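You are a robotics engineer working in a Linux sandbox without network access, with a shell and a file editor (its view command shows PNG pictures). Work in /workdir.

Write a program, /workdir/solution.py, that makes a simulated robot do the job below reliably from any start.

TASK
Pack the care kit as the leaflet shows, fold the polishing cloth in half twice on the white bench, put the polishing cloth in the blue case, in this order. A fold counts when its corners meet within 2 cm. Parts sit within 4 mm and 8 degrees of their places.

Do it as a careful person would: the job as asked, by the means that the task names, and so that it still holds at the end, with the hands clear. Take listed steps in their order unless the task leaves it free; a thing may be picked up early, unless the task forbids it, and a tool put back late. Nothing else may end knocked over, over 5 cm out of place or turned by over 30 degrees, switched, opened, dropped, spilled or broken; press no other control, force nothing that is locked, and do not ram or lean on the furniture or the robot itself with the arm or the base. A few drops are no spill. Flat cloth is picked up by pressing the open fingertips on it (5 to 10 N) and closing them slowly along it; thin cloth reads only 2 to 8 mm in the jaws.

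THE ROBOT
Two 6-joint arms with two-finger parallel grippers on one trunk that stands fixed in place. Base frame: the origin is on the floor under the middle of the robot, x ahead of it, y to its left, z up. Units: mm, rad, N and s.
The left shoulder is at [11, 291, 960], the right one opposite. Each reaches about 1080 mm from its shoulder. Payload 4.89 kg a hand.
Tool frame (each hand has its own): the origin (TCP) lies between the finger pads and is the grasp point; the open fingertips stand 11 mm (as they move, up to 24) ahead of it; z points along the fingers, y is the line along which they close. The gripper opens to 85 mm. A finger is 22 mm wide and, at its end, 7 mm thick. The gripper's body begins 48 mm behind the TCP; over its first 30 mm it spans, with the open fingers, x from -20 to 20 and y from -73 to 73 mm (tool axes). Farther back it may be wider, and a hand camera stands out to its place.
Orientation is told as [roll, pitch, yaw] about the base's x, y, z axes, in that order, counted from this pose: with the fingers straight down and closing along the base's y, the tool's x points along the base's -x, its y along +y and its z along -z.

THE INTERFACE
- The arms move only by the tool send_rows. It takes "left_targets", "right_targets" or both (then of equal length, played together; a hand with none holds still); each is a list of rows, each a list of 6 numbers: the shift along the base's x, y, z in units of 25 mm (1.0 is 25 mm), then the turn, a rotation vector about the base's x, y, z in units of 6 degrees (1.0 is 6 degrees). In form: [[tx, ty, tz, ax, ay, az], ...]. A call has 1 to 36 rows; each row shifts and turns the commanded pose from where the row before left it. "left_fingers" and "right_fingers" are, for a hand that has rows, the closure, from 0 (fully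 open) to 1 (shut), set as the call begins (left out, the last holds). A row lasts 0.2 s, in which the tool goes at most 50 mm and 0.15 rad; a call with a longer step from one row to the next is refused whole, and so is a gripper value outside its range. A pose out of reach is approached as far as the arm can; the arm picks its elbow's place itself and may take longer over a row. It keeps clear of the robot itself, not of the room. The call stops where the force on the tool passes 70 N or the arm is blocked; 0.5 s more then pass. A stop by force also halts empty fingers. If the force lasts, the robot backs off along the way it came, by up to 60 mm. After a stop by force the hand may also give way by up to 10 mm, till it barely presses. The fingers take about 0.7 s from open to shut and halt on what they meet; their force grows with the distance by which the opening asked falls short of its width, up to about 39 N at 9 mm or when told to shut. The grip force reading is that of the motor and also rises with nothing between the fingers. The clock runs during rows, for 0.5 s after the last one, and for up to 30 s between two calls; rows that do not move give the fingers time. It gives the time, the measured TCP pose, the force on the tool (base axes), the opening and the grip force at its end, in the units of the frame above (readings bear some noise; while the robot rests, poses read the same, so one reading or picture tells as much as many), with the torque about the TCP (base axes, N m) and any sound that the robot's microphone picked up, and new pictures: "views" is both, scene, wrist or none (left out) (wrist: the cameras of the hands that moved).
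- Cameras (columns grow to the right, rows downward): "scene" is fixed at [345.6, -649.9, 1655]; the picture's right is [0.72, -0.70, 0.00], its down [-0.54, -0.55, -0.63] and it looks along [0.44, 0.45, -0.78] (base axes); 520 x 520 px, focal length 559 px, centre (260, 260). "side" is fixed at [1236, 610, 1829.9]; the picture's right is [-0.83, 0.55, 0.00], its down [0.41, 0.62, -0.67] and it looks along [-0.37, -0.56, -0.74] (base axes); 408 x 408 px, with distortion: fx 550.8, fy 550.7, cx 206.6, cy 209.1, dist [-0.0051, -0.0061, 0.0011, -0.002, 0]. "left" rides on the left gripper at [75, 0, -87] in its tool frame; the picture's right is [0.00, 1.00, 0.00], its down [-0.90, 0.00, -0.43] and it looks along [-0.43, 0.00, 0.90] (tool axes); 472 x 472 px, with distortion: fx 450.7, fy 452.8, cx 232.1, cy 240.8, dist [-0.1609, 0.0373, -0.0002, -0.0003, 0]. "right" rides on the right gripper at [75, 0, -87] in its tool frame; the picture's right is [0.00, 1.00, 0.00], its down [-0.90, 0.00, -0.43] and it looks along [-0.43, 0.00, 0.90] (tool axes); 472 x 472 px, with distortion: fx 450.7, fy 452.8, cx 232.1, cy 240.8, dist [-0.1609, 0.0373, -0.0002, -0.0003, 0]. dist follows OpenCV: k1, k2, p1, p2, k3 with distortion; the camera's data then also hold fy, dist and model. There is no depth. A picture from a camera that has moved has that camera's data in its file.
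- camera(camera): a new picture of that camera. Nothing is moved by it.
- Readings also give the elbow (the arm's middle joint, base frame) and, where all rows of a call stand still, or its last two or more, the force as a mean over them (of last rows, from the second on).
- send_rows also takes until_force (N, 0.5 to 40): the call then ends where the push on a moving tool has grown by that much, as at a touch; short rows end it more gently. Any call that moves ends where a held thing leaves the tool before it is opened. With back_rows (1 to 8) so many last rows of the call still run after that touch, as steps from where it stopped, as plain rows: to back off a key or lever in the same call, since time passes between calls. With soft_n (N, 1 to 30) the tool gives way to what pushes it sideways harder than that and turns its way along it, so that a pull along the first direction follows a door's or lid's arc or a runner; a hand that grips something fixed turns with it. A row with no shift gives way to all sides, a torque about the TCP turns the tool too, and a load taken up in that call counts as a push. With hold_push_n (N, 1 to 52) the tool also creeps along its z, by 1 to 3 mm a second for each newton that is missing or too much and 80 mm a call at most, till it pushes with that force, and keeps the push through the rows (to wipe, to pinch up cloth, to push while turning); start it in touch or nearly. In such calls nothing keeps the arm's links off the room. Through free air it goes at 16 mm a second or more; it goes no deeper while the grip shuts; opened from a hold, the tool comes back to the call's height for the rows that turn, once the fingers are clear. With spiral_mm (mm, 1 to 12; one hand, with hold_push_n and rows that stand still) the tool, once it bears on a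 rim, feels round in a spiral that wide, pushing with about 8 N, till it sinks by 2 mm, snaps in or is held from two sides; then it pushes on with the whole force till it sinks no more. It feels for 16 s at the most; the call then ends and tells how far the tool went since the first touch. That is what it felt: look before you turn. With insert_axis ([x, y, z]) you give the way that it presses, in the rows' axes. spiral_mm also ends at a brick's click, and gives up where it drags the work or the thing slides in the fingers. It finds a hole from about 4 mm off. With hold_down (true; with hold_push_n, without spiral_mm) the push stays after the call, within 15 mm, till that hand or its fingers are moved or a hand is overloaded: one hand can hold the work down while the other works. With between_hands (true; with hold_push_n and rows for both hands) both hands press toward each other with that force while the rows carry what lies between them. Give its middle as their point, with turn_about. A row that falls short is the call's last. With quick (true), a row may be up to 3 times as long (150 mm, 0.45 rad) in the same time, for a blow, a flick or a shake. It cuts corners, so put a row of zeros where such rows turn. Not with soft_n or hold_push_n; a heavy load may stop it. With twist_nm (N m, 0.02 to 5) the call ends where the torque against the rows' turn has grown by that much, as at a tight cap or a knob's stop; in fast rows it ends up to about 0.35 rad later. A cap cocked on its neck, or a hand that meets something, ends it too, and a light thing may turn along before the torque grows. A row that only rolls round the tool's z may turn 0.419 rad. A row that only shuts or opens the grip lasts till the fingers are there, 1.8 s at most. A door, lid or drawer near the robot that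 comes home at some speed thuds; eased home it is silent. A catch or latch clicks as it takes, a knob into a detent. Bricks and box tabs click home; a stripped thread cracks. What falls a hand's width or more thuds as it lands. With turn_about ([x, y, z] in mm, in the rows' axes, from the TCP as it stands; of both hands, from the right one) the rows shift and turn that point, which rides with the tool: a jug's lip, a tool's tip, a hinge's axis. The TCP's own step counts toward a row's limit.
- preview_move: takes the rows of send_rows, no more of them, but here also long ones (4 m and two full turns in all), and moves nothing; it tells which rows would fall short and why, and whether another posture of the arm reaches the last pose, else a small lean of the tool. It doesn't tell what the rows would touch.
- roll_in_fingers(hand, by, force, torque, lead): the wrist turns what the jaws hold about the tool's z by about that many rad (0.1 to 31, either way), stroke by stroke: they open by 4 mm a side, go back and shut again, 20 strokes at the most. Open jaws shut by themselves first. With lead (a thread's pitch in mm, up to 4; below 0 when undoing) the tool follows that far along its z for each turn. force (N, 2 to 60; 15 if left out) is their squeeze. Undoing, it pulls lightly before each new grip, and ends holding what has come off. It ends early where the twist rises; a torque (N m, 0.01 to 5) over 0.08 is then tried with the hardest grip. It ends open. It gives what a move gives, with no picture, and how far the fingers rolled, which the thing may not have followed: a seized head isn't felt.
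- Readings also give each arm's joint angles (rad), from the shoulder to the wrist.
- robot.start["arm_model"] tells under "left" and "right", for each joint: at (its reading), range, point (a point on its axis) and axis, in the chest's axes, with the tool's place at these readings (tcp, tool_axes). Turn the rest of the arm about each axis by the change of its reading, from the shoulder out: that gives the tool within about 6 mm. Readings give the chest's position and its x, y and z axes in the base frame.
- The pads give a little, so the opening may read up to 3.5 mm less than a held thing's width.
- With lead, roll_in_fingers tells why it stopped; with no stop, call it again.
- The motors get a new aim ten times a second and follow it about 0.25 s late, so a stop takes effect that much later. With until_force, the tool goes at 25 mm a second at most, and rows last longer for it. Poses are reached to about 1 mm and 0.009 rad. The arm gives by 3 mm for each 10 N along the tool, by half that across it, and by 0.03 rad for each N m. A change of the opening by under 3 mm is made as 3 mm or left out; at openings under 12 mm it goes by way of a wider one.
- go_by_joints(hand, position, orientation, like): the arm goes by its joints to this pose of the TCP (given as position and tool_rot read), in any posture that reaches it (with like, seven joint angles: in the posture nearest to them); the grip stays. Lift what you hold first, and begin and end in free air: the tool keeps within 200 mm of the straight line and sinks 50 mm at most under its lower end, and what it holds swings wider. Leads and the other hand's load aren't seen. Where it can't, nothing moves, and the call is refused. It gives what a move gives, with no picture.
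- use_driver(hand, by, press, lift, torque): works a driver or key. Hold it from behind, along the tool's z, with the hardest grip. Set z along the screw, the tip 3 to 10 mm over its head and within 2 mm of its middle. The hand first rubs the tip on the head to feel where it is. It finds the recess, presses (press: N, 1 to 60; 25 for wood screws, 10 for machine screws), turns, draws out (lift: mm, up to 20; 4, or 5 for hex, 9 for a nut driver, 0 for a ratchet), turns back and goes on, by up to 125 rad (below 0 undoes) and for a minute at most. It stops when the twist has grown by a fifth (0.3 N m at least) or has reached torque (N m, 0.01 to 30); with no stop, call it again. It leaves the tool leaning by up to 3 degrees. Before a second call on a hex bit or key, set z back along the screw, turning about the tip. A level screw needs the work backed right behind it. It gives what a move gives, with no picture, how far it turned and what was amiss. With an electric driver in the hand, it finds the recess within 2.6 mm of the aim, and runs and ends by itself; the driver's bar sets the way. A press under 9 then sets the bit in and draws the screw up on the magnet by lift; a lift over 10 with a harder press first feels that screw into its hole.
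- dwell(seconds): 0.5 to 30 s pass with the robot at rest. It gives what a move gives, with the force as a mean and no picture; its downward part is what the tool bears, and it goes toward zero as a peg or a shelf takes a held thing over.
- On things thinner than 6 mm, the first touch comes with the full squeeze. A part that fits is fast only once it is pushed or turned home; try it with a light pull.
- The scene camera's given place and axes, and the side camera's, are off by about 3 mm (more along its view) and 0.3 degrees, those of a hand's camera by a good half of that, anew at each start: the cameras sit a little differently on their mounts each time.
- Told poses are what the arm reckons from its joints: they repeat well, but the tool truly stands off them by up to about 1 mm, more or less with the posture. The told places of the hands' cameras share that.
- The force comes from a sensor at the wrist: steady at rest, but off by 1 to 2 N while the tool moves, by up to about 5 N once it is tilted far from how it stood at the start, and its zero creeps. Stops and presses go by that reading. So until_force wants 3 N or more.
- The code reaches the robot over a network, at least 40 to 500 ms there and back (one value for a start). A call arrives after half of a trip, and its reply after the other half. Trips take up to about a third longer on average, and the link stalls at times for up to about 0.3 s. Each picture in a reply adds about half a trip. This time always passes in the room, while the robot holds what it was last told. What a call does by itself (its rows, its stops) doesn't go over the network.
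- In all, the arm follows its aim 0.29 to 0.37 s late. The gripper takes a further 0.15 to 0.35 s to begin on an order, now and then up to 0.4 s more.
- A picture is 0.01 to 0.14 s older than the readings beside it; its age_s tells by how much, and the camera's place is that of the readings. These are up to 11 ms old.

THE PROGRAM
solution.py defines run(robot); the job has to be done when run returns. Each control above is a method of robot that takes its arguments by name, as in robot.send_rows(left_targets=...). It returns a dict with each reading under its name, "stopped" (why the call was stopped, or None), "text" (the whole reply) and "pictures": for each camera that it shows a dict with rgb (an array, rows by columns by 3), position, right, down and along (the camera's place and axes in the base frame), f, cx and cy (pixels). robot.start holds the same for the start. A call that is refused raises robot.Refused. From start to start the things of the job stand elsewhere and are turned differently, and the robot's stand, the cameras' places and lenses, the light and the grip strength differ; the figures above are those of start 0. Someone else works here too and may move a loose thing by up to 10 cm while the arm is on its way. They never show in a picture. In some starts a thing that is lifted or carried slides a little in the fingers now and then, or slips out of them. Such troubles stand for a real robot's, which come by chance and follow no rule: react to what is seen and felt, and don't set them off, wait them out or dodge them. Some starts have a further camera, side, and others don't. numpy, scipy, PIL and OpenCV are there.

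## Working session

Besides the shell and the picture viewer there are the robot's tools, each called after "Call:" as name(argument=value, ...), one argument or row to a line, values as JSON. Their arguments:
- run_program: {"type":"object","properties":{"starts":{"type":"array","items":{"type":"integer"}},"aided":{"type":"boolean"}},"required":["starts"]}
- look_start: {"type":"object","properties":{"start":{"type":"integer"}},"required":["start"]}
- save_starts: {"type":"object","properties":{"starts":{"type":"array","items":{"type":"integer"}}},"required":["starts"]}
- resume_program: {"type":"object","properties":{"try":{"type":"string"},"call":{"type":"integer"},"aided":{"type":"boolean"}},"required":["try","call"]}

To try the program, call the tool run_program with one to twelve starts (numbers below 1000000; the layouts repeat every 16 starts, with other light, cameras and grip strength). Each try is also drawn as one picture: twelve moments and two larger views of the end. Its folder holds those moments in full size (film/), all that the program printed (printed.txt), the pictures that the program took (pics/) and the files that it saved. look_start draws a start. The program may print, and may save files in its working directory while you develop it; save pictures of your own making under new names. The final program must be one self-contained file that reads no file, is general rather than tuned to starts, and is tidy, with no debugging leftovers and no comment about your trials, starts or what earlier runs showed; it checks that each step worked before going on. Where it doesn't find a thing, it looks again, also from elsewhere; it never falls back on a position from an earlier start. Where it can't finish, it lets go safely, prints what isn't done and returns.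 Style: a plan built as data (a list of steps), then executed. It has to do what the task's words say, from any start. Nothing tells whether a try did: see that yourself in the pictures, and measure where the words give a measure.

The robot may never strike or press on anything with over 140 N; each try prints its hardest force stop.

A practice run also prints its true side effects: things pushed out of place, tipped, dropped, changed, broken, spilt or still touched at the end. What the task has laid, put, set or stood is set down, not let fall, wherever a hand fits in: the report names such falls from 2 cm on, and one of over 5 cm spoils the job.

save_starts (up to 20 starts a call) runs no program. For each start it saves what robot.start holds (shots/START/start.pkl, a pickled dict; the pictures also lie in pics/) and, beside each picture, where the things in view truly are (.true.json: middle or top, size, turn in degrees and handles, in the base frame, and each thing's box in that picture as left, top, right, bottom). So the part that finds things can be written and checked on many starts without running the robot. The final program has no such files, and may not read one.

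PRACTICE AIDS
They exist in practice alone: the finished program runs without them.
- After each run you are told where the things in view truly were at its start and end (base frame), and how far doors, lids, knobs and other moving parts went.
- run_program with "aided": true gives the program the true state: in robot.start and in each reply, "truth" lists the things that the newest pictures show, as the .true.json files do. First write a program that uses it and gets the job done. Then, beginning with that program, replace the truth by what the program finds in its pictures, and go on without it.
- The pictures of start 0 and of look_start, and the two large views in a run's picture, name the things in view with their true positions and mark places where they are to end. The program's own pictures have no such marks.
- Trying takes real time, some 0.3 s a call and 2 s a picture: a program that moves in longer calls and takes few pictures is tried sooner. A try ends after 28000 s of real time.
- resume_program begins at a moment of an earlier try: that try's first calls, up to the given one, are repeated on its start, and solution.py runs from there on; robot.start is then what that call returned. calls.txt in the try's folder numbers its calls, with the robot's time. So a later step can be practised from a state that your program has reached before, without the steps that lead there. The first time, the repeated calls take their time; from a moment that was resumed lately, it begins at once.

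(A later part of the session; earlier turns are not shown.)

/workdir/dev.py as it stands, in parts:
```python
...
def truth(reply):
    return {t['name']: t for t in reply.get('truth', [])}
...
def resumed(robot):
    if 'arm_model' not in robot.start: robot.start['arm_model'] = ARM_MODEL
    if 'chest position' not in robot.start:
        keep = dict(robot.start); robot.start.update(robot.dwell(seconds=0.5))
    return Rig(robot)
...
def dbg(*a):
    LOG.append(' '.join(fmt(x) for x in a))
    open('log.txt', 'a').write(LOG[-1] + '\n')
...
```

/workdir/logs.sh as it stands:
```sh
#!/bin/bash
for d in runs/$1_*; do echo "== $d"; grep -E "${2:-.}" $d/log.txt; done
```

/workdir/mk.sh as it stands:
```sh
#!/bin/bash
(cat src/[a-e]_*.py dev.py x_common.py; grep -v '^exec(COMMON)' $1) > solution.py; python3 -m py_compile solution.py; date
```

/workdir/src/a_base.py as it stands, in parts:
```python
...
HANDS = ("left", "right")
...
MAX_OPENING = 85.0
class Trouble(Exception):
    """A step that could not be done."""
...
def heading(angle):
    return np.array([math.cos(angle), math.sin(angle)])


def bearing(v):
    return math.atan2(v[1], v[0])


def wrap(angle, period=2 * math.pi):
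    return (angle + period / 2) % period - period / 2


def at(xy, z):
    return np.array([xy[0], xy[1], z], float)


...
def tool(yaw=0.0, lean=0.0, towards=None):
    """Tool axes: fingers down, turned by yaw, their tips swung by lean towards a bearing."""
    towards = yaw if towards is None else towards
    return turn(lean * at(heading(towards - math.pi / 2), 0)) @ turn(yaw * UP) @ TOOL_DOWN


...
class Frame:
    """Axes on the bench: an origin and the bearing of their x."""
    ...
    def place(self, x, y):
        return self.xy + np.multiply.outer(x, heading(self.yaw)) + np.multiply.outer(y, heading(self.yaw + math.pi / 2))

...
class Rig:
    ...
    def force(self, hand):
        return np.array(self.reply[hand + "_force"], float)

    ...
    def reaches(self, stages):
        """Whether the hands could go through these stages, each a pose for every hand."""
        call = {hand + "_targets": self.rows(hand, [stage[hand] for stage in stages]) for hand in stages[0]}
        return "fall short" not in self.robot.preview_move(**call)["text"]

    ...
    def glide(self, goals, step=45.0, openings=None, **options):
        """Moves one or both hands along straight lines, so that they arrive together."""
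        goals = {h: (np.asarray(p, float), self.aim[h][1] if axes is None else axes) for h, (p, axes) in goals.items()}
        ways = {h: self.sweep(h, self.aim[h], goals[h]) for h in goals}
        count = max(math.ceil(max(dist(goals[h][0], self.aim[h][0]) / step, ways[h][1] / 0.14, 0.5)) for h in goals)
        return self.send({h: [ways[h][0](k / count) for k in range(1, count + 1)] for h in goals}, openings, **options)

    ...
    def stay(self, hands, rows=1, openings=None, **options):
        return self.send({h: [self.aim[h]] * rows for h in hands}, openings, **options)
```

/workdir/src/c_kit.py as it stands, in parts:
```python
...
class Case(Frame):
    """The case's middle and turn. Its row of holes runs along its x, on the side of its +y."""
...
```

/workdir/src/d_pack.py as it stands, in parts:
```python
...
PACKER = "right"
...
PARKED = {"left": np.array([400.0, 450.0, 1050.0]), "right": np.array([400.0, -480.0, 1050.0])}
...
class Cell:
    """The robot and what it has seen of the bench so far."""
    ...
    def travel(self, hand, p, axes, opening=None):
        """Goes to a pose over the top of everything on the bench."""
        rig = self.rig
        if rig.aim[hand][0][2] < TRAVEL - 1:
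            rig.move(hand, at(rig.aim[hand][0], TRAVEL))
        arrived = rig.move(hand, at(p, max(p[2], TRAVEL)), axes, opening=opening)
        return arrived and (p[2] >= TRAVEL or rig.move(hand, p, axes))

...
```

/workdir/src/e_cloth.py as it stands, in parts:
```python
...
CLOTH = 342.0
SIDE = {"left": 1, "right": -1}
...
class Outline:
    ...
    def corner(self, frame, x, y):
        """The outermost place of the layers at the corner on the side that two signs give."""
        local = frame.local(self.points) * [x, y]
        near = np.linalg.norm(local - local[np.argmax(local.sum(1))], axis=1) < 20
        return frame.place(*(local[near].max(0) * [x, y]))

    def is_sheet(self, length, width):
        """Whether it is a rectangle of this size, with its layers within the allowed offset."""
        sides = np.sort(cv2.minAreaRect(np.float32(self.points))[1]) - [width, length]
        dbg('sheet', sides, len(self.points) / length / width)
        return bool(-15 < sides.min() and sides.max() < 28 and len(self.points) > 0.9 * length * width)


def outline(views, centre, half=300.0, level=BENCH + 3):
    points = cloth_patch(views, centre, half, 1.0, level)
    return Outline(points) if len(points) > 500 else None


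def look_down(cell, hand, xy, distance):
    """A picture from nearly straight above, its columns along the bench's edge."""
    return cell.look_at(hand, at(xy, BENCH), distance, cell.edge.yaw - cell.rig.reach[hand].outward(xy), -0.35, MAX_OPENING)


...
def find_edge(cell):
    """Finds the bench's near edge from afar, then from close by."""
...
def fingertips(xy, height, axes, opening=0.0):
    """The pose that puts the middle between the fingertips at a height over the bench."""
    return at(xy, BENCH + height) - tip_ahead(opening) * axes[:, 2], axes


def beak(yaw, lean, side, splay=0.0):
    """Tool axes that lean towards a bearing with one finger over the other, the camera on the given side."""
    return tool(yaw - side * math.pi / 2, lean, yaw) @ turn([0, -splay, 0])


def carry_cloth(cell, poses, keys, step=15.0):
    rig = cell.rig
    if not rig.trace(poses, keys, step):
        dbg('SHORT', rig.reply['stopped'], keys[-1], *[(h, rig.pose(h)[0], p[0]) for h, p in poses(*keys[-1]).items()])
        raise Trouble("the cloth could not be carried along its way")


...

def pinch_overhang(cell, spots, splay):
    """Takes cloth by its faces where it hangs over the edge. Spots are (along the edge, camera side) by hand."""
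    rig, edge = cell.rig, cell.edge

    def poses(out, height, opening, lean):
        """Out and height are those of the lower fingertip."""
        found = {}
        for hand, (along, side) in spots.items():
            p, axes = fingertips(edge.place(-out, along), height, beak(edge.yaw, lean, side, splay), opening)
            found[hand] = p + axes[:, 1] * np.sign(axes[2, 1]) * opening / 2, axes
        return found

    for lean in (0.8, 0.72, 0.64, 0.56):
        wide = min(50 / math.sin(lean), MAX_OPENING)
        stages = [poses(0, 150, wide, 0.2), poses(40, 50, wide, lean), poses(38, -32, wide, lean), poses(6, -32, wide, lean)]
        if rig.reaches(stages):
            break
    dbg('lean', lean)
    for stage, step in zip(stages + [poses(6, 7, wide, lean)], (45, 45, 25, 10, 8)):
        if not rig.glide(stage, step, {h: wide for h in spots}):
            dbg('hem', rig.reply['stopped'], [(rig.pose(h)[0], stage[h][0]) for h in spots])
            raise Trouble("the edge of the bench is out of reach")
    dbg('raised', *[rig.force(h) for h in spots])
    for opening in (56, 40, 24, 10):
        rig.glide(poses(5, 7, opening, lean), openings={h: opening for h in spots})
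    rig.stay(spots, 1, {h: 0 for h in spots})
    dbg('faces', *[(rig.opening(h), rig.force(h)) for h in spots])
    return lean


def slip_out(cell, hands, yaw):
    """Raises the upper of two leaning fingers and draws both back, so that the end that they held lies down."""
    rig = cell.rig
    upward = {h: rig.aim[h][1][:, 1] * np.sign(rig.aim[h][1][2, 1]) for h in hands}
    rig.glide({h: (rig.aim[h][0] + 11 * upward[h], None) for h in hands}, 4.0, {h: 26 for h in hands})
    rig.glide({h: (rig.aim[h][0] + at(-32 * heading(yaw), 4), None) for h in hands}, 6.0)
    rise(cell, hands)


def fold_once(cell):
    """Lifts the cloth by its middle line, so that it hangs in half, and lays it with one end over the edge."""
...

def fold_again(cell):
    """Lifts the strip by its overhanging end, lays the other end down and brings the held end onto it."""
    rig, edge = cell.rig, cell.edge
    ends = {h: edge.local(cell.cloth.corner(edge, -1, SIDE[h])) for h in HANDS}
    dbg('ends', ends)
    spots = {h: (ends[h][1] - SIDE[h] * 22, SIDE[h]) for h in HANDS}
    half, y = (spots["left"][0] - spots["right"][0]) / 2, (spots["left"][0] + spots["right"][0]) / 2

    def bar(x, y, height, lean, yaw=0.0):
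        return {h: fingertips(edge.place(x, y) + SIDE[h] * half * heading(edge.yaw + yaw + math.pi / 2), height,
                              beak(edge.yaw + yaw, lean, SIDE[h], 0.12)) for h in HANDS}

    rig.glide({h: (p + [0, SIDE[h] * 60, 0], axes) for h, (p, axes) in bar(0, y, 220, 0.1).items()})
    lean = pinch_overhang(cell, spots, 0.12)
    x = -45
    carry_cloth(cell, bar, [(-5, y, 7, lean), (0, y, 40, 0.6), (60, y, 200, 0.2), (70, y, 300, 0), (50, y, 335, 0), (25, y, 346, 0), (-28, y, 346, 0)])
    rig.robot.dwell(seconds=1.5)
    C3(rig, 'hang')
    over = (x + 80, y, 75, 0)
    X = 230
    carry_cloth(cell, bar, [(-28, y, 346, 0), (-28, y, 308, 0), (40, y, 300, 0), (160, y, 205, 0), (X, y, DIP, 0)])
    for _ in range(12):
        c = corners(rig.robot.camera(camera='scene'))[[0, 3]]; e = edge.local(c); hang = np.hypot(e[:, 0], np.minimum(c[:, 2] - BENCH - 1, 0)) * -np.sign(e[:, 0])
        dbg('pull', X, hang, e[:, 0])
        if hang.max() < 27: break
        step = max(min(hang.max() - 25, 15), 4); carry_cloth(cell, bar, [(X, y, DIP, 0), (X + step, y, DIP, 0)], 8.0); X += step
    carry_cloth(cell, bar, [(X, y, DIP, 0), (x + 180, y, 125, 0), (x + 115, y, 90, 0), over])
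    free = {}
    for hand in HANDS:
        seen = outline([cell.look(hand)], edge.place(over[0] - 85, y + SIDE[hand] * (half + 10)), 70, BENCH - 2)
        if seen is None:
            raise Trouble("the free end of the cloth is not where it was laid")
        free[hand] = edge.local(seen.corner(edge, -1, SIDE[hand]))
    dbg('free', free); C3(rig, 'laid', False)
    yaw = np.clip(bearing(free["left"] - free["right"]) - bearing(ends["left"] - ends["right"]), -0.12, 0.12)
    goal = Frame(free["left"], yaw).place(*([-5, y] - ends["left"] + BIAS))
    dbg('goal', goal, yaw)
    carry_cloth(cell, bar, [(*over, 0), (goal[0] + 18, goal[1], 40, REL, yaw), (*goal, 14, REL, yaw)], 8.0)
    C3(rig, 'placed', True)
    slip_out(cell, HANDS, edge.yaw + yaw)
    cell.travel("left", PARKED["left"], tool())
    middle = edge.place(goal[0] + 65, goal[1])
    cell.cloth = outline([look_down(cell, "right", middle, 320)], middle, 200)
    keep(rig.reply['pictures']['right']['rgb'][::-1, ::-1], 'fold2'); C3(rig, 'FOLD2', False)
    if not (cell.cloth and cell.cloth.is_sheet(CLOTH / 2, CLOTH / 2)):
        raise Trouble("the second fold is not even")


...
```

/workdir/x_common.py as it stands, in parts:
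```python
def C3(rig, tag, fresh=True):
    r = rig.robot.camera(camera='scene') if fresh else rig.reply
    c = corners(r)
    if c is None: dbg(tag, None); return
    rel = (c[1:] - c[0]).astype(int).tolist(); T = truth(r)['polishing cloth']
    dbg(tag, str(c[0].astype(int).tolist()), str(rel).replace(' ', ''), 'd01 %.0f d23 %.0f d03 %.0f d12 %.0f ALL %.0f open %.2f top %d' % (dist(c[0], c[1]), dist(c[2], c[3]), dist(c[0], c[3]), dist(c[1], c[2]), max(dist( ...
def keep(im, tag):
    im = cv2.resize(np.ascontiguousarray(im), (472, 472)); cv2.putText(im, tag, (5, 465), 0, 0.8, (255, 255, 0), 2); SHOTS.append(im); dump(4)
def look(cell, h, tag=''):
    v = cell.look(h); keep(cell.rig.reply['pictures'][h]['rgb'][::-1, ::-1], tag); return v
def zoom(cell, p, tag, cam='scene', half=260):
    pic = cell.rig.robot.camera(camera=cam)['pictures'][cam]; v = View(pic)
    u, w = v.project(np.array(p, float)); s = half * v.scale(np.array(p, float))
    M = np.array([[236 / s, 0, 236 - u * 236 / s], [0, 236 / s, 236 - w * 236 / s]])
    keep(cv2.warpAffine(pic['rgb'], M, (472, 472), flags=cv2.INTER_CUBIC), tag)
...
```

View /workdir/v/a.png

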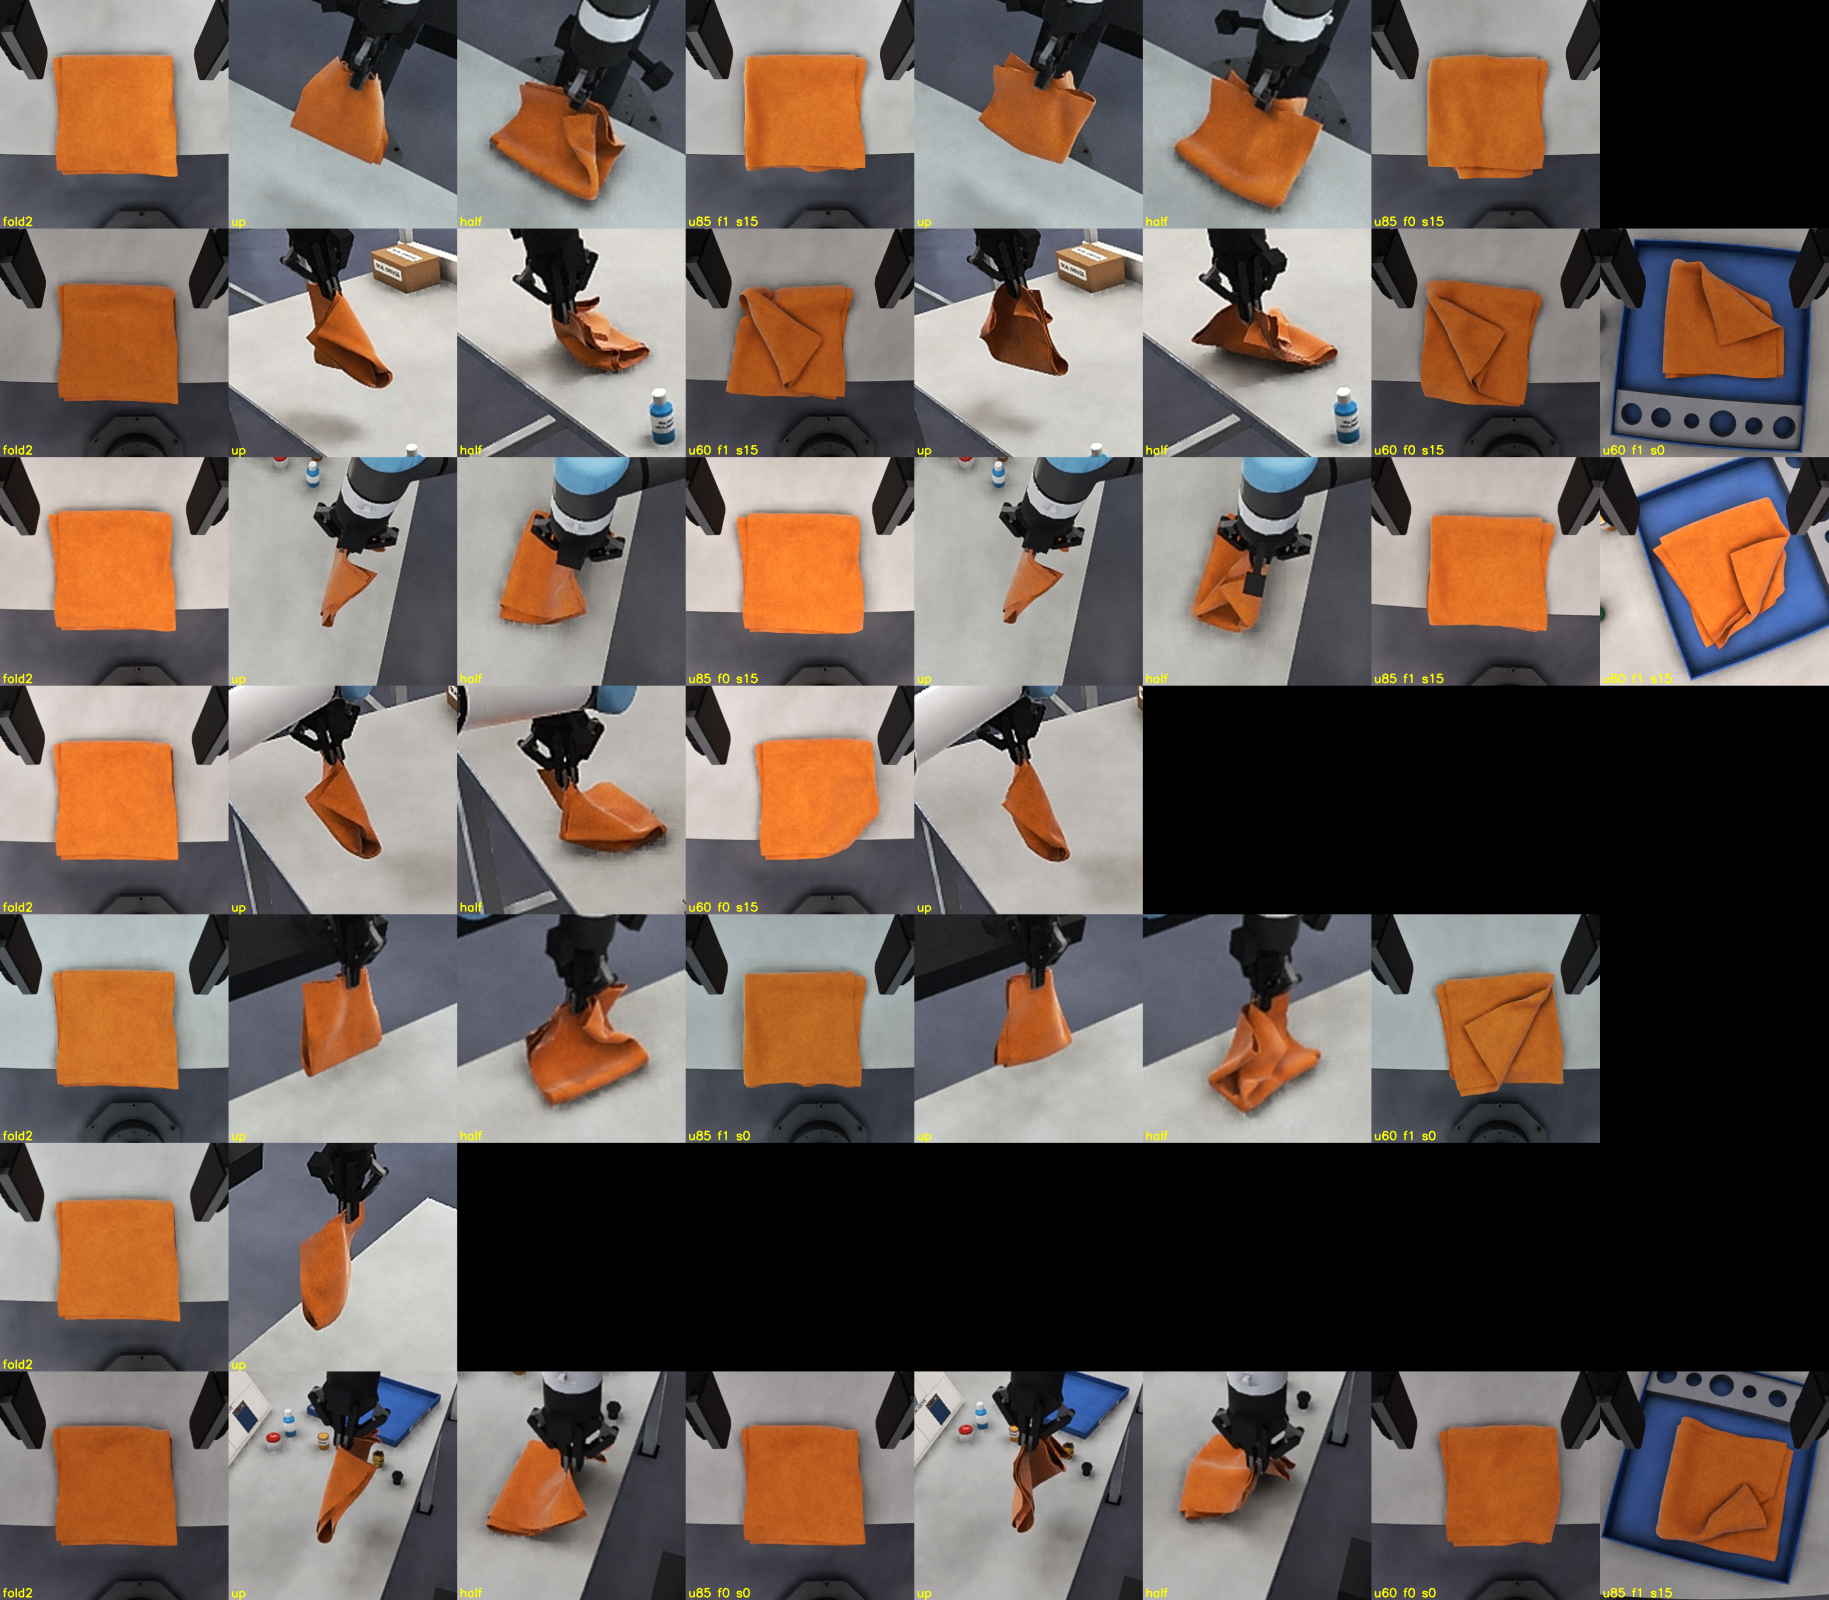

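```bash
cd /workdir && ./logs.sh 031 "faces|goal|^ends|^lay|^lean" | cut -c1-90 | tr '\n' ';' | sed 's/==/\n/g' | cut -c1-600; python3 - <<'EOF'
s=open('src/e_cloth.py').read()
a=s.index("def pinch_overhang"); b=s.index("def slip_out")
s=s[:a]+'''def pinch_overhang(cell, spots, splay, draw=0.0):
    """Takes cloth by its faces where it hangs over the edge, after drawing it further out if asked.

    Spots are the hands' places along the edge. Gives the lean of the fingers.
    """
    rig, edge = cell.rig, cell.edge

    def poses(out, height, opening, lean):
        """Out and height are those of the lower fingertip."""
        found = {}
        for hand, along in spots.items():
            p, axes = fingertips(edge.place(-out, along), height, beak(edge.yaw, lean, SIDE[hand], splay), opening)
            found[hand] = p + axes[:, 1] * np.sign(axes[2, 1]) * opening / 2, axes
        return found

    def go(out, height, opening, step=10.0):
        if not rig.glide(poses(out, height, opening, lean), step, {h: opening for h in spots}):
            dbg('hem', rig.reply['stopped'], out, height, opening)
            raise Trouble("the edge of the bench is out of reach")

    def nip(out):
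        go(out, -32, wide)
        go(out, 7, wide, 8.0)
        dbg('raised', *[rig.force(h) for h in spots])
        for opening in (56, 40, 24, 10):
            go(out - 1, 7, opening)
        rig.stay(spots, 1, {h: 0 for h in spots})
        dbg('faces', *[(rig.opening(h), rig.force(h)) for h in spots])

    for lean in (0.8, 0.72, 0.64, 0.56):
        wide = min(50 / math.sin(lean), MAX_OPENING)
        if rig.reaches([poses(0, 150, wide, 0.2)] + [poses(out, height, wide, lean) for out, height in ((40, 50), (38, -32), (4, -32))]):
            break
    dbg('lean', lean)
    rig.glide(poses(0, 150, wide, 0.2), openings={h: wide for h in spots})
    go(40, 50, wide, 45.0)
    go(38, -32, wide, 25.0)
    if draw:
        nip(GAP); look(cell, PACKER, 'nip')
        go(GAP - 1 + draw, 7, 0, 4.0)
        for opening in (24, 48, wide):
            go(GAP - 1 + draw, 7, opening)
        go(GAP - 1 + draw + 8, -32, wide); C3(rig, 'drawn')
    nip(6)
    return lean


'''+s[b:]
a=s.index("def fold_again")
s=s[:a]+'''def fold_again(cell):
    """Lifts the strip by its overhanging end, lays the other end at the edge and brings the held end onto it."""
    rig, edge = cell.rig, cell.edge
    ends = {h: edge.local(cell.cloth.corner(edge, -1, SIDE[h])) for h in HANDS}
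    dbg('ends', ends)
    spots = {h: ends[h][1] - SIDE[h] * 22 for h in HANDS}
    half, y = (spots["left"] - spots["right"]) / 2, (spots["left"] + spots["right"]) / 2

    def bar(x, height, lean=0.0, along=y, yaw=0.0):
        return {h: fingertips(edge.place(x, along) + SIDE[h] * half * heading(edge.yaw + yaw + math.pi / 2), height,
                              beak(edge.yaw + yaw, lean, SIDE[h], 0.12)) for h in HANDS}

    rig.glide({h: (p + [0, SIDE[h] * 60, 0], axes) for h, (p, axes) in bar(0, 220, 0.1).items()})
    lean = pinch_overhang(cell, spots, 0.12)
    carry_cloth(cell, bar, [(-5, 7, lean), (0, 40, 0.6), (60, 200, 0.2), (70, 300, 0), (50, 335, 0), (25, 346, 0), (-28, 346, 0)])
    rig.robot.dwell(seconds=1.5)
    pull = PULL
    carry_cloth(cell, bar, [(-28, 346), (-28, 304), (40, 296), (160, 205), (pull - 20, 170)])
    for _ in range(4):
        carry_cloth(cell, bar, [(pull - 20, 170), (pull, 170)], 5.0)
        carry_cloth(cell, bar, [(pull, 170), (145, 130), (85, 90), (50, 75)])
        free = {}
        for hand in HANDS:
            seen = outline([cell.look(hand)], edge.place(-35, y + SIDE[hand] * (half + 10)), 70)
            if seen is None:
                raise Trouble("the free end of the cloth is not where it was laid")
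            free[hand] = edge.local(seen.corner(edge, -1, SIDE[hand]))
        excess = -(free["left"][0] + free["right"][0]) / 2 - FLUSH
        dbg('free', pull, free, excess); C3(rig, 'laid', False)
        if excess < 2.5:
            break
        pull += excess
        carry_cloth(cell, bar, [(50, 75), (145, 130), (pull - 20, 170)])
    yaw = np.clip(bearing(free["left"] - free["right"]) - bearing(ends["left"] - ends["right"]), -0.14, 0.14)
    goal = Frame(free["left"], yaw).place(*([-5, y] - ends["left"] + BIAS))
    dbg('goal', goal, yaw)
    carry_cloth(cell, bar, [(50, 75, 0, y, 0), (goal[0] + 18, 40, 0.8, goal[1], yaw), (goal[0], 14, 0.8, goal[1], yaw)], 8.0)
    slip_out(cell, HANDS, edge.yaw + yaw)
    cell.travel("left", PARKED["left"], tool())
    middle = edge.place(goal[0] + 65, goal[1])
    cell.cloth = outline([look_down(cell, "right", middle, 320)], middle, 200)
    keep(rig.reply['pictures']['right']['rgb'][::-1, ::-1], 'fold2'); C3(rig, 'FOLD2', False)
    if not (cell.cloth and cell.cloth.is_sheet(CLOTH / 2, CLOTH / 2)):
        raise Trouble("the second fold is not even")


def stow_cloth(cell):
    """Takes the folded cloth by the middle of its open end and lays it on the free floor of the case."""
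    rig, edge = cell.rig, cell.edge
    local = edge.local(cell.cloth.points)
    middle = local[:, 1].mean()
    overhang = -local[np.abs(local[:, 1] - middle) < 12, 0].min()
    dbg('overhang', overhang, middle)
    lean = pinch_overhang(cell, {PACKER: middle}, 0.0, max(DRAWN - overhang, 0.0))

    def held(x, y, height, yaw, lean):
        return {PACKER: fingertips((x, y), height, beak(yaw, lean, SIDE[PACKER]))}

    def laying(yaw):
        """The cloth comes to lie from the fingers towards this bearing."""
        floor = Frame(cell.case.place(0, -31), yaw)
        return [(*floor.place(x, 0), height, yaw, lean) for x, height, lean in
                ((96, 255, 0.15), (96, 168, 0.15), (88, 150, 0.15), (60, 134, 0), (1, 86, 0), (-34, 52, 0.3), (-62, 28, 0.7), (-70, 18, 0.8))]

    lifting = [(*edge.place(x, middle), height, edge.yaw, tilt) for x, height, tilt in
               ((-5, 7, lean), (0, 40, 0.6), (50, 120, 0.3), (90, 170, 0.2), (100, 255, 0.15))]
    slack = lambda keys: min(rig.reach[PACKER].slack(*held(*key)[PACKER]) for key in keys)
    keys = max((laying(wrap(cell.case.yaw + k * math.pi)) for k in (0, 1)), key=lambda keys: min(slack(keys), 20) - abs(keys[0][3]))
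    dbg('keys', keys[0], slack(keys))
    carry_cloth(cell, held, lifting); C3(rig, 'up'); zoom(cell, at(lifting[-1], 910), 'up', half=200)
    rig.glide(held(*keys[0]), 20.0)
    rig.robot.dwell(seconds=1.0)
    carry_cloth(cell, held, keys, 9.0); C3(rig, 'in')
    slip_out(cell, [PACKER], keys[0][3])
    look_down(cell, PACKER, cell.case.place(0, -31), 340)
    keep(rig.reply['pictures']['right']['rgb'][::-1, ::-1], 'case'); C3(rig, 'CASE', False)
'''
open('src/e_cloth.py','w').write(s)
EOF
cat > e24.py <<'EOF'
import os, re
def trial(robot):
    global SKEWS, BIAS, OVER, PULL, FLUSH, GAP, DRAWN
    resumed(robot); cell = Cell(robot); rig = cell.rig
    rig.glide({h: (PARKED[h], tool()) for h in HANDS})
    r = robot.camera(camera='scene'); T0 = truth(r); edge = T0['white bench']['top'][0] - 357
    cc = T0['care case']; cell.case = Case(np.array(cc['centre'][:2]), np.radians(cc['yaw']))
    n = int(re.search(r'start(\d+)', os.getcwd()).group(1))
    PULL, FLUSH, GAP, DRAWN = {16: (220, 12, 4, 27), 18: (220, 10, 3, 27), 20: (225, 12, 3, 27), 22: (215, 14, 4, 27), 23: (225, 10, 4, 25), 26: (220, 12, 4, 29), 28: (220, 8, 3, 27),
        32: (225, 12, 3, 27), 34: (222, 14, 4, 25), 36: (222, 10, 3, 29)}[n]
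    SKEWS = (60, 45, 30, 15, 0); BIAS = np.array([2, -2]); OVER = 14; dbg('variant', PULL, FLUSH, GAP, DRAWN)
    find_edge(cell); fold_once(cell); fold_again(cell); stow_cloth(cell)
EOF
./mk.sh e24.py
```

```text
 runs/031_start16;lay [188.0 250 0 155.0 184] 16.5;ends {left:[-20.1 193.5] right:[-21.9 18.5]};lean 0.80;faces [2.50 [-0.10 0.50 1.30]] [2.80 [0.30 -1.50 -1.20]];goal [-1.84 105.8] 0.05;lean 0.80;faces [4.00 [1.30 -1.60 2.20]];lean 0.80;faces [4.50 [1.20 -0.60 1.10]];
 runs/031_start18;lay [203.0 225 0 155.0 184] 84.9;ends {left:[-20.0 168.5] right:[-30.1 -4.49]};lean 0.72;faces [2.30 [1.20 0.50 2.20]] [2.70 [-0.40 0.50 0.10]];goal [0.21 83.8] 0.09;lean 0.80;faces [4.00 [2.20 0.40 2.50]];lean 0.80;faces [4.40 [0.80 -0.20 0.90]];lean 0.80;faces [4.00 [0.80 -0.10 1.30]];
 runs/031_start20;lay [188.0 250 0 155.0 184] 16.2;ends {left:[-19.9 197.5] right:[-22.1 22.5]};lean 0.80;faces [2.30 [0.20 1.10 3.30]] [2.70 [-1.60 -1.80 0.50]];goal [-6.80 105.8] 0.05;lean 0.80;faces [4.20 [-1.00 -1.30 1.70]];lean 0.80;faces [4.20 [-1.20 -1.70 0.80]];lean 0.80;faces [4.60 [-1.60 -1.60 0.60]];
 runs/031_start22;lay [188.0 250 0 155.0 184] 16.7;ends {left:[-21.0 195.5] right:[-29.0 19.5]};lean 0.80;faces [2.30 [-0.60 -1.00 -1.00]] [2.90 [-1.40 2.20 -0.80]];goal [1.22 103.4] 0.09;lean 0.80;faces [4.40 [-0.60 2.30 2.00]];lean 0.80;faces [4.40 [-1.00 1.70 0.50]];
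 runs/031_start23;lay [203.0 225 0 155.0 184] 86.5;ends {left:[-20.9 171.5] right:[-30.1 -4.49]};lean 0.72;faces [3.20 [0.90 2.10 0.30]] [2.40 [1.00 -0.30 1.20]];goal [-1.89 81.5] 0.06;lean 0.80;faces [4.00 [0.40 -1.30 3.40]];lean 0.80;faces [4.00 [0.80 -0.60 2.20]];
 runs/031_start26;lay [188.0 250 0 155.0 184] 16.9;ends {left:[-20.0 195.5] right:[-30.0 22.5]};lean 0.80;faces [2.90 [0.60 0.70 1.90]] [2.90 [1.40 1.40 -1.40]];goal [2.15 104.5] 0.08;lean 0.80;faces [4.30 [2.30 1.80 1.60]];
 runs/031_start28;lay [188.0 250 0 155.0 184] 14.9;ends {left:[-19.1 195.5] right:[-28.9 20.5]};lean 0.80;faces [2.40 [-0.90 -1.50 0.00]] [2.80 [-0.40 0.10 1.60]];goal [-0.72 102.0] 0.10;lean 0.80;faces [3.80 [2.40 0.20 4.80]];lean 0.80;faces [3.80 [0.40 0.20 2.20]];lean 0.80;faces [4.50 [1.40 0.50 3.50]];
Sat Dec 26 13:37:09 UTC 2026
```

Call:
run_program(
  starts=[16,18,20,22,23,26,28],
  aided=true,
)

```text
start 16: the program ran to its end; ended at 157 s after 74 calls; force stops 0; side effects: ck cloth is still touched; picture: runs/032_start16/film.png
truly, at the start (base frame, mm): care case middle [815.0, -401.0, 752.0], turned -85.0 degrees; glass cleaner bottle middle [970.0, -164.0, 778.0], turned -120.0 degrees; brass gland middle [699.0, -196.0, 759.0], turned -137.0 degrees; grease tub middle [870.0, -186.0, 758.0], turned 66.0 degrees; stopping plug middle [612.0, -363.0, 754.0], turned 4.0 degrees; drying capsule middle [622.0, -228.0, 761.0], turned 98.0 degrees; touch-up paint pot middle [768.0, -155.0, 758.0], turned 46.0 degrees; polishing cloth middle [798.0, 104.0, 741.0], its own corners [[606.0, 265.0, 741.0], [640.0, -77.0, 741.0], [980.0, -50.0, 741.0], [947.0, 291.0, 741.0]], 100% lying open; white bench top [907.0, -50.0, 740.0], turned -90.0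 degrees; blue case top [784.0, -404.0, 744.0], turned -85.0 degrees
truly, at the end (base frame, mm): care case middle [815.0, -401.0, 752.0], turned -85.0 degrees; glass cleaner bottle middle [970.0, -164.0, 778.0], turned -120.0 degrees; brass gland middle [699.0, -196.0, 759.0], turned -137.0 degrees; grease tub middle [870.0, -186.0, 758.0], turned 66.0 degrees; stopping plug middle [612.0, -363.0, 754.0], turned 4.0 degrees; drying capsule middle [622.0, -228.0, 761.0], turned 98.0 degrees; touch-up paint pot middle [768.0, -155.0, 758.0], turned 46.0 degrees; polishing cloth middle [677.0, 105.0, 802.0], its own corners [[530.0, 186.0, 738.0], [762.0, 188.0, 927.0], [761.0, 187.0, 930.0], [530.0, 178.0, 741.0]], 36% lying open; white bench top [907.0, -50.0, 740.0], turned -90.0 degrees; blue case top [784.0, -404.0, 744.0], turned -85.0 degrees; leaflet middle [1125.0, -67.0, 873.0], turned -93.0 degrees

start 18: the program ran to its end; ended at 303 s after 120 calls; force stops 0; side effects: none; picture: runs/032_start18/film.png
truly, at the start (base frame, mm): care case middle [700.0, -385.0, 752.0], turned 85.0 degrees; glass cleaner bottle middle [508.0, -124.0, 778.0], turned -10.0 degrees; brass gland middle [578.0, -185.0, 759.0], turned -127.0 degrees; grease tub middle [732.0, -196.0, 758.0], turned 38.0 degrees; stopping plug middle [501.0, -244.0, 754.0], turned 58.0 degrees; drying capsule middle [671.0, -187.0, 761.0], turned 70.0 degrees; touch-up paint pot middle [767.0, -131.0, 758.0], turned -59.0 degrees; polishing cloth middle [673.0, 155.0, 741.0], its own corners [[532.0, 362.0, 741.0], [471.0, 24.0, 741.0], [806.0, -43.0, 741.0], [867.0, 295.0, 741.0]], 100% lying open; white bench top [807.0, 0.0, 740.0], turned -90.0 degrees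; blue case top [731.0, -387.0, 744.0], turned 85.0 degrees
truly, at the end (base frame, mm): care case middle [700.0, -385.0, 752.0], turned 85.0 degrees; glass cleaner bottle middle [508.0, -124.0, 778.0], turned -10.0 degrees; brass gland middle [578.0, -185.0, 759.0], turned -127.0 degrees; grease tub middle [732.0, -194.0, 758.0], turned 39.0 degrees; stopping plug middle [501.0, -244.0, 754.0], turned 58.0 degrees; drying capsule middle [680.0, -223.0, 753.0], turned 13.0 degrees; touch-up paint pot middle [767.0, -131.0, 758.0], turned -59.0 degrees; polishing cloth middle [726.0, -404.0, 750.0], its own corners [[772.0, -322.0, 745.0], [804.0, -324.0, 745.0], [770.0, -331.0, 747.0], [751.0, -317.0, 745.0]], 30% lying open; white bench top [807.0, 0.0, 740.0], turned -90.0 degrees; blue case top [731.0, -387.0, 744.0], turned 85.0 degrees; leaflet middle [1029.0, -158.0, 873.0], turned -100.0 degrees

start 20: the program ran to its end; ended at 276 s after 114 calls; force stops 0; side effects: none; picture: runs/032_start20/film.png
truly, at the start (base frame, mm): care case middle [771.0, -457.0, 752.0], turned -157.0 degrees; glass cleaner bottle middle [796.0, -159.0, 778.0], turned 46.0 degrees; brass gland middle [953.0, -210.0, 759.0], turned -60.0 degrees; grease tub middle [892.0, -194.0, 758.0], turned -55.0 degrees; stopping plug middle [663.0, -172.0, 754.0], turned -176.0 degrees; drying capsule middle [667.0, -226.0, 761.0], turned 141.0 degrees; touch-up paint pot middle [809.0, -236.0, 758.0], turned 78.0 degrees; polishing cloth middle [768.0, 102.0, 741.0], its own corners [[569.0, 254.0, 741.0], [618.0, -86.0, 741.0], [957.0, -44.0, 741.0], [908.0, 296.0, 741.0]], 100% lying open; white bench top [907.0, -50.0, 740.0], turned -90.0 degrees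; blue case top [759.0, -429.0, 744.0], turned -157.0 degrees
truly, at the end (base frame, mm): care case middle [771.0, -457.0, 752.0], turned -157.0 degrees; glass cleaner bottle middle [796.0, -159.0, 778.0], turned 46.0 degrees; brass gland middle [953.0, -210.0, 759.0], turned -60.0 degrees; grease tub middle [892.0, -194.0, 758.0], turned -55.0 degrees; stopping plug middle [663.0, -172.0, 754.0], turned -176.0 degrees; drying capsule middle [667.0, -226.0, 761.0], turned 141.0 degrees; touch-up paint pot middle [809.0, -236.0, 758.0], turned 78.0 degrees; polishing cloth middle [642.0, 109.0, 746.0], its own corners [[566.0, 196.0, 741.0], [559.0, 188.0, 746.0], [556.0, 182.0, 741.0], [571.0, 190.0, 743.0]], 26% lying open; white bench top [907.0, -50.0, 740.0], turned -90.0 degrees; blue case top [759.0, -429.0, 744.0], turned -157.0 degrees; leaflet middle [1119.0, -175.0, 873.0], turned -92.0 degrees

start 22: the program ran to its end; ended at 222 s after 104 calls; force stops 0; side effects: none; picture: runs/032_start22/film.png
truly, at the start (base frame, mm): care case middle [740.0, -456.0, 752.0], turned -23.0 degrees; glass cleaner bottle middle [768.0, -183.0, 778.0], turned 35.0 degrees; brass gland middle [574.0, -163.0, 759.0], turned -7.0 degrees; grease tub middle [964.0, -234.0, 758.0], turned 131.0 degrees; stopping plug middle [858.0, -147.0, 754.0], turned -122.0 degrees; drying capsule middle [864.0, -227.0, 761.0], turned -180.0 degrees; touch-up paint pot middle [685.0, -150.0, 758.0], turned -164.0 degrees; polishing cloth middle [777.0, 79.0, 741.0], its own corners [[591.0, 247.0, 741.0], [612.0, -96.0, 741.0], [953.0, -82.0, 741.0], [933.0, 261.0, 741.0]], 100% lying open; white bench top [907.0, -50.0, 740.0], turned -90.0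 degrees; blue case top [728.0, -485.0, 744.0], turned -23.0 degrees
truly, at the end (base frame, mm): care case middle [740.0, -456.0, 752.0], turned -23.0 degrees; glass cleaner bottle middle [768.0, -183.0, 778.0], turned 35.0 degrees; brass gland middle [574.0, -163.0, 759.0], turned -7.0 degrees; grease tub middle [964.0, -234.0, 758.0], turned 131.0 degrees; stopping plug middle [858.0, -147.0, 754.0], turned -122.0 degrees; drying capsule middle [864.0, -227.0, 761.0], turned -180.0 degrees; touch-up paint pot middle [685.0, -150.0, 758.0], turned -164.0 degrees; polishing cloth middle [710.0, -481.0, 758.0], its own corners [[720.0, -531.0, 745.0], [675.0, -375.0, 749.0], [662.0, -377.0, 745.0], [656.0, -433.0, 747.0]], 25% lying open; white bench top [907.0, -50.0, 740.0], turned -90.0 degrees; blue case top [728.0, -485.0, 744.0], turned -23.0 degrees

start 23: the program ran to its end; ended at 227 s after 110 calls; force stops 0; side effects: none; picture: runs/032_start23/film.png
truly, at the start (base frame, mm): care case middle [656.0, -445.0, 752.0], turned 1.0 degrees; glass cleaner bottle middle [845.0, -246.0, 778.0], turned -112.0 degrees; brass gland middle [688.0, -246.0, 759.0], turned 56.0 degrees; grease tub middle [819.0, -182.0, 758.0], turned -77.0 degrees; stopping plug middle [733.0, -193.0, 754.0], turned 159.0 degrees; drying capsule middle [868.0, -390.0, 761.0], turned 100.0 degrees; touch-up paint pot middle [559.0, -234.0, 758.0], turned 43.0 degrees; polishing cloth middle [650.0, 48.0, 741.0], its own corners [[459.0, 209.0, 741.0], [491.0, -132.0, 741.0], [832.0, -107.0, 741.0], [800.0, 235.0, 741.0]], 100% lying open; white bench top [807.0, -100.0, 740.0], turned -90.0 degrees; blue case top [656.0, -476.0, 744.0], turned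 1.0 degrees; leaflet middle [996.0, -98.0, 873.0], turned -93.0 degrees
truly, at the end (base frame, mm): care case middle [656.0, -445.0, 752.0], turned 1.0 degrees; glass cleaner bottle middle [845.0, -246.0, 778.0], turned -112.0 degrees; brass gland middle [688.0, -246.0, 759.0], turned 56.0 degrees; grease tub middle [819.0, -182.0, 758.0], turned -77.0 degrees; stopping plug middle [733.0, -193.0, 754.0], turned 159.0 degrees; drying capsule middle [868.0, -390.0, 761.0], turned 100.0 degrees; touch-up paint pot middle [559.0, -234.0, 758.0], turned 43.0 degrees; polishing cloth middle [535.0, 80.0, 745.0], its own corners [[452.0, 163.0, 741.0], [450.0, 157.0, 747.0], [441.0, 154.0, 740.0], [457.0, 159.0, 743.0]], 27% lying open; white bench top [807.0, -100.0, 740.0], turned -90.0 degrees; blue case top [656.0, -476.0, 744.0], turned 1.0 degrees

start 26: the program ran to its end; ended at 181 s after 74 calls; force stops 0; side effects: ck cloth is still touched; picture: runs/032_start26/film.png
truly, at the start (base frame, mm): care case middle [787.0, -443.0, 752.0], turned -58.0 degrees; glass cleaner bottle middle [735.0, -148.0, 778.0], turned 52.0 degrees; brass gland middle [733.0, -204.0, 759.0], turned 12.0 degrees; grease tub middle [856.0, -201.0, 758.0], turned 126.0 degrees; stopping plug middle [604.0, -200.0, 754.0], turned -104.0 degrees; drying capsule middle [579.0, -109.0, 761.0], turned 105.0 degrees; touch-up paint pot middle [790.0, -187.0, 758.0], turned 89.0 degrees; polishing cloth middle [790.0, 59.0, 741.0], its own corners [[604.0, 226.0, 741.0], [626.0, -117.0, 741.0], [967.0, -101.0, 741.0], [945.0, 242.0, 741.0]], 100% lying open; white bench top [907.0, -50.0, 740.0], turned -90.0 degrees; blue case top [760.0, -460.0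, 744.0], turned -58.0 degrees
truly, at the end (base frame, mm): care case middle [787.0, -443.0, 752.0], turned -58.0 degrees; glass cleaner bottle middle [735.0, -148.0, 778.0], turned 52.0 degrees; brass gland middle [733.0, -204.0, 759.0], turned 12.0 degrees; grease tub middle [856.0, -201.0, 758.0], turned 126.0 degrees; stopping plug middle [604.0, -200.0, 754.0], turned -104.0 degrees; drying capsule middle [579.0, -109.0, 761.0], turned 105.0 degrees; touch-up paint pot middle [790.0, -187.0, 758.0], turned 89.0 degrees; polishing cloth middle [678.0, 101.0, 803.0], its own corners [[532.0, 185.0, 738.0], [763.0, 191.0, 926.0], [762.0, 183.0, 929.0], [531.0, 173.0, 741.0]], 35% lying open; white bench top [907.0, -50.0, 740.0], turned -90.0 degrees; blue case top [760.0, -460.0, 744.0], turned -58.0 degrees; leaflet middle [1114.0, -174.0, 873.0], turned -84.0 degrees

start 28: the program ran to its end; ended at 280 s after 114 calls; force stops 0; side effects: none; picture: runs/032_start28/film.png
truly, at the start (base frame, mm): care case middle [750.0, -397.0, 752.0], turned -104.0 degrees; glass cleaner bottle middle [923.0, -197.0, 778.0], turned 86.0 degrees; brass gland middle [664.0, -152.0, 759.0], turned 32.0 degrees; grease tub middle [937.0, -133.0, 758.0], turned 6.0 degrees; stopping plug middle [603.0, -107.0, 754.0], turned -21.0 degrees; drying capsule middle [743.0, -158.0, 761.0], turned -113.0 degrees; touch-up paint pot middle [818.0, -176.0, 758.0], turned 179.0 degrees; polishing cloth middle [759.0, 114.0, 741.0], its own corners [[571.0, 279.0, 741.0], [597.0, -63.0, 741.0], [938.0, -44.0, 741.0], [912.0, 298.0, 741.0]], 100% lying open; white bench top [907.0, -50.0, 740.0], turned -90.0 degrees; blue case top [720.0, -390.0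, 744.0], turned -104.0 degrees
truly, at the end (base frame, mm): care case middle [750.0, -397.0, 752.0], turned -104.0 degrees; glass cleaner bottle middle [923.0, -197.0, 778.0], turned 86.0 degrees; brass gland middle [664.0, -152.0, 759.0], turned 32.0 degrees; grease tub middle [937.0, -133.0, 758.0], turned 6.0 degrees; stopping plug middle [603.0, -107.0, 754.0], turned -21.0 degrees; drying capsule middle [743.0, -158.0, 761.0], turned -113.0 degrees; touch-up paint pot middle [818.0, -176.0, 758.0], turned 179.0 degrees; polishing cloth middle [642.0, 109.0, 745.0], its own corners [[566.0, 194.0, 741.0], [561.0, 190.0, 746.0], [558.0, 186.0, 741.0], [569.0, 186.0, 743.0]], 26% lying open; white bench top [907.0, -50.0, 740.0], turned -90.0 degrees; blue case top [720.0, -390.0, 744.0], turned -104.0 degrees
```

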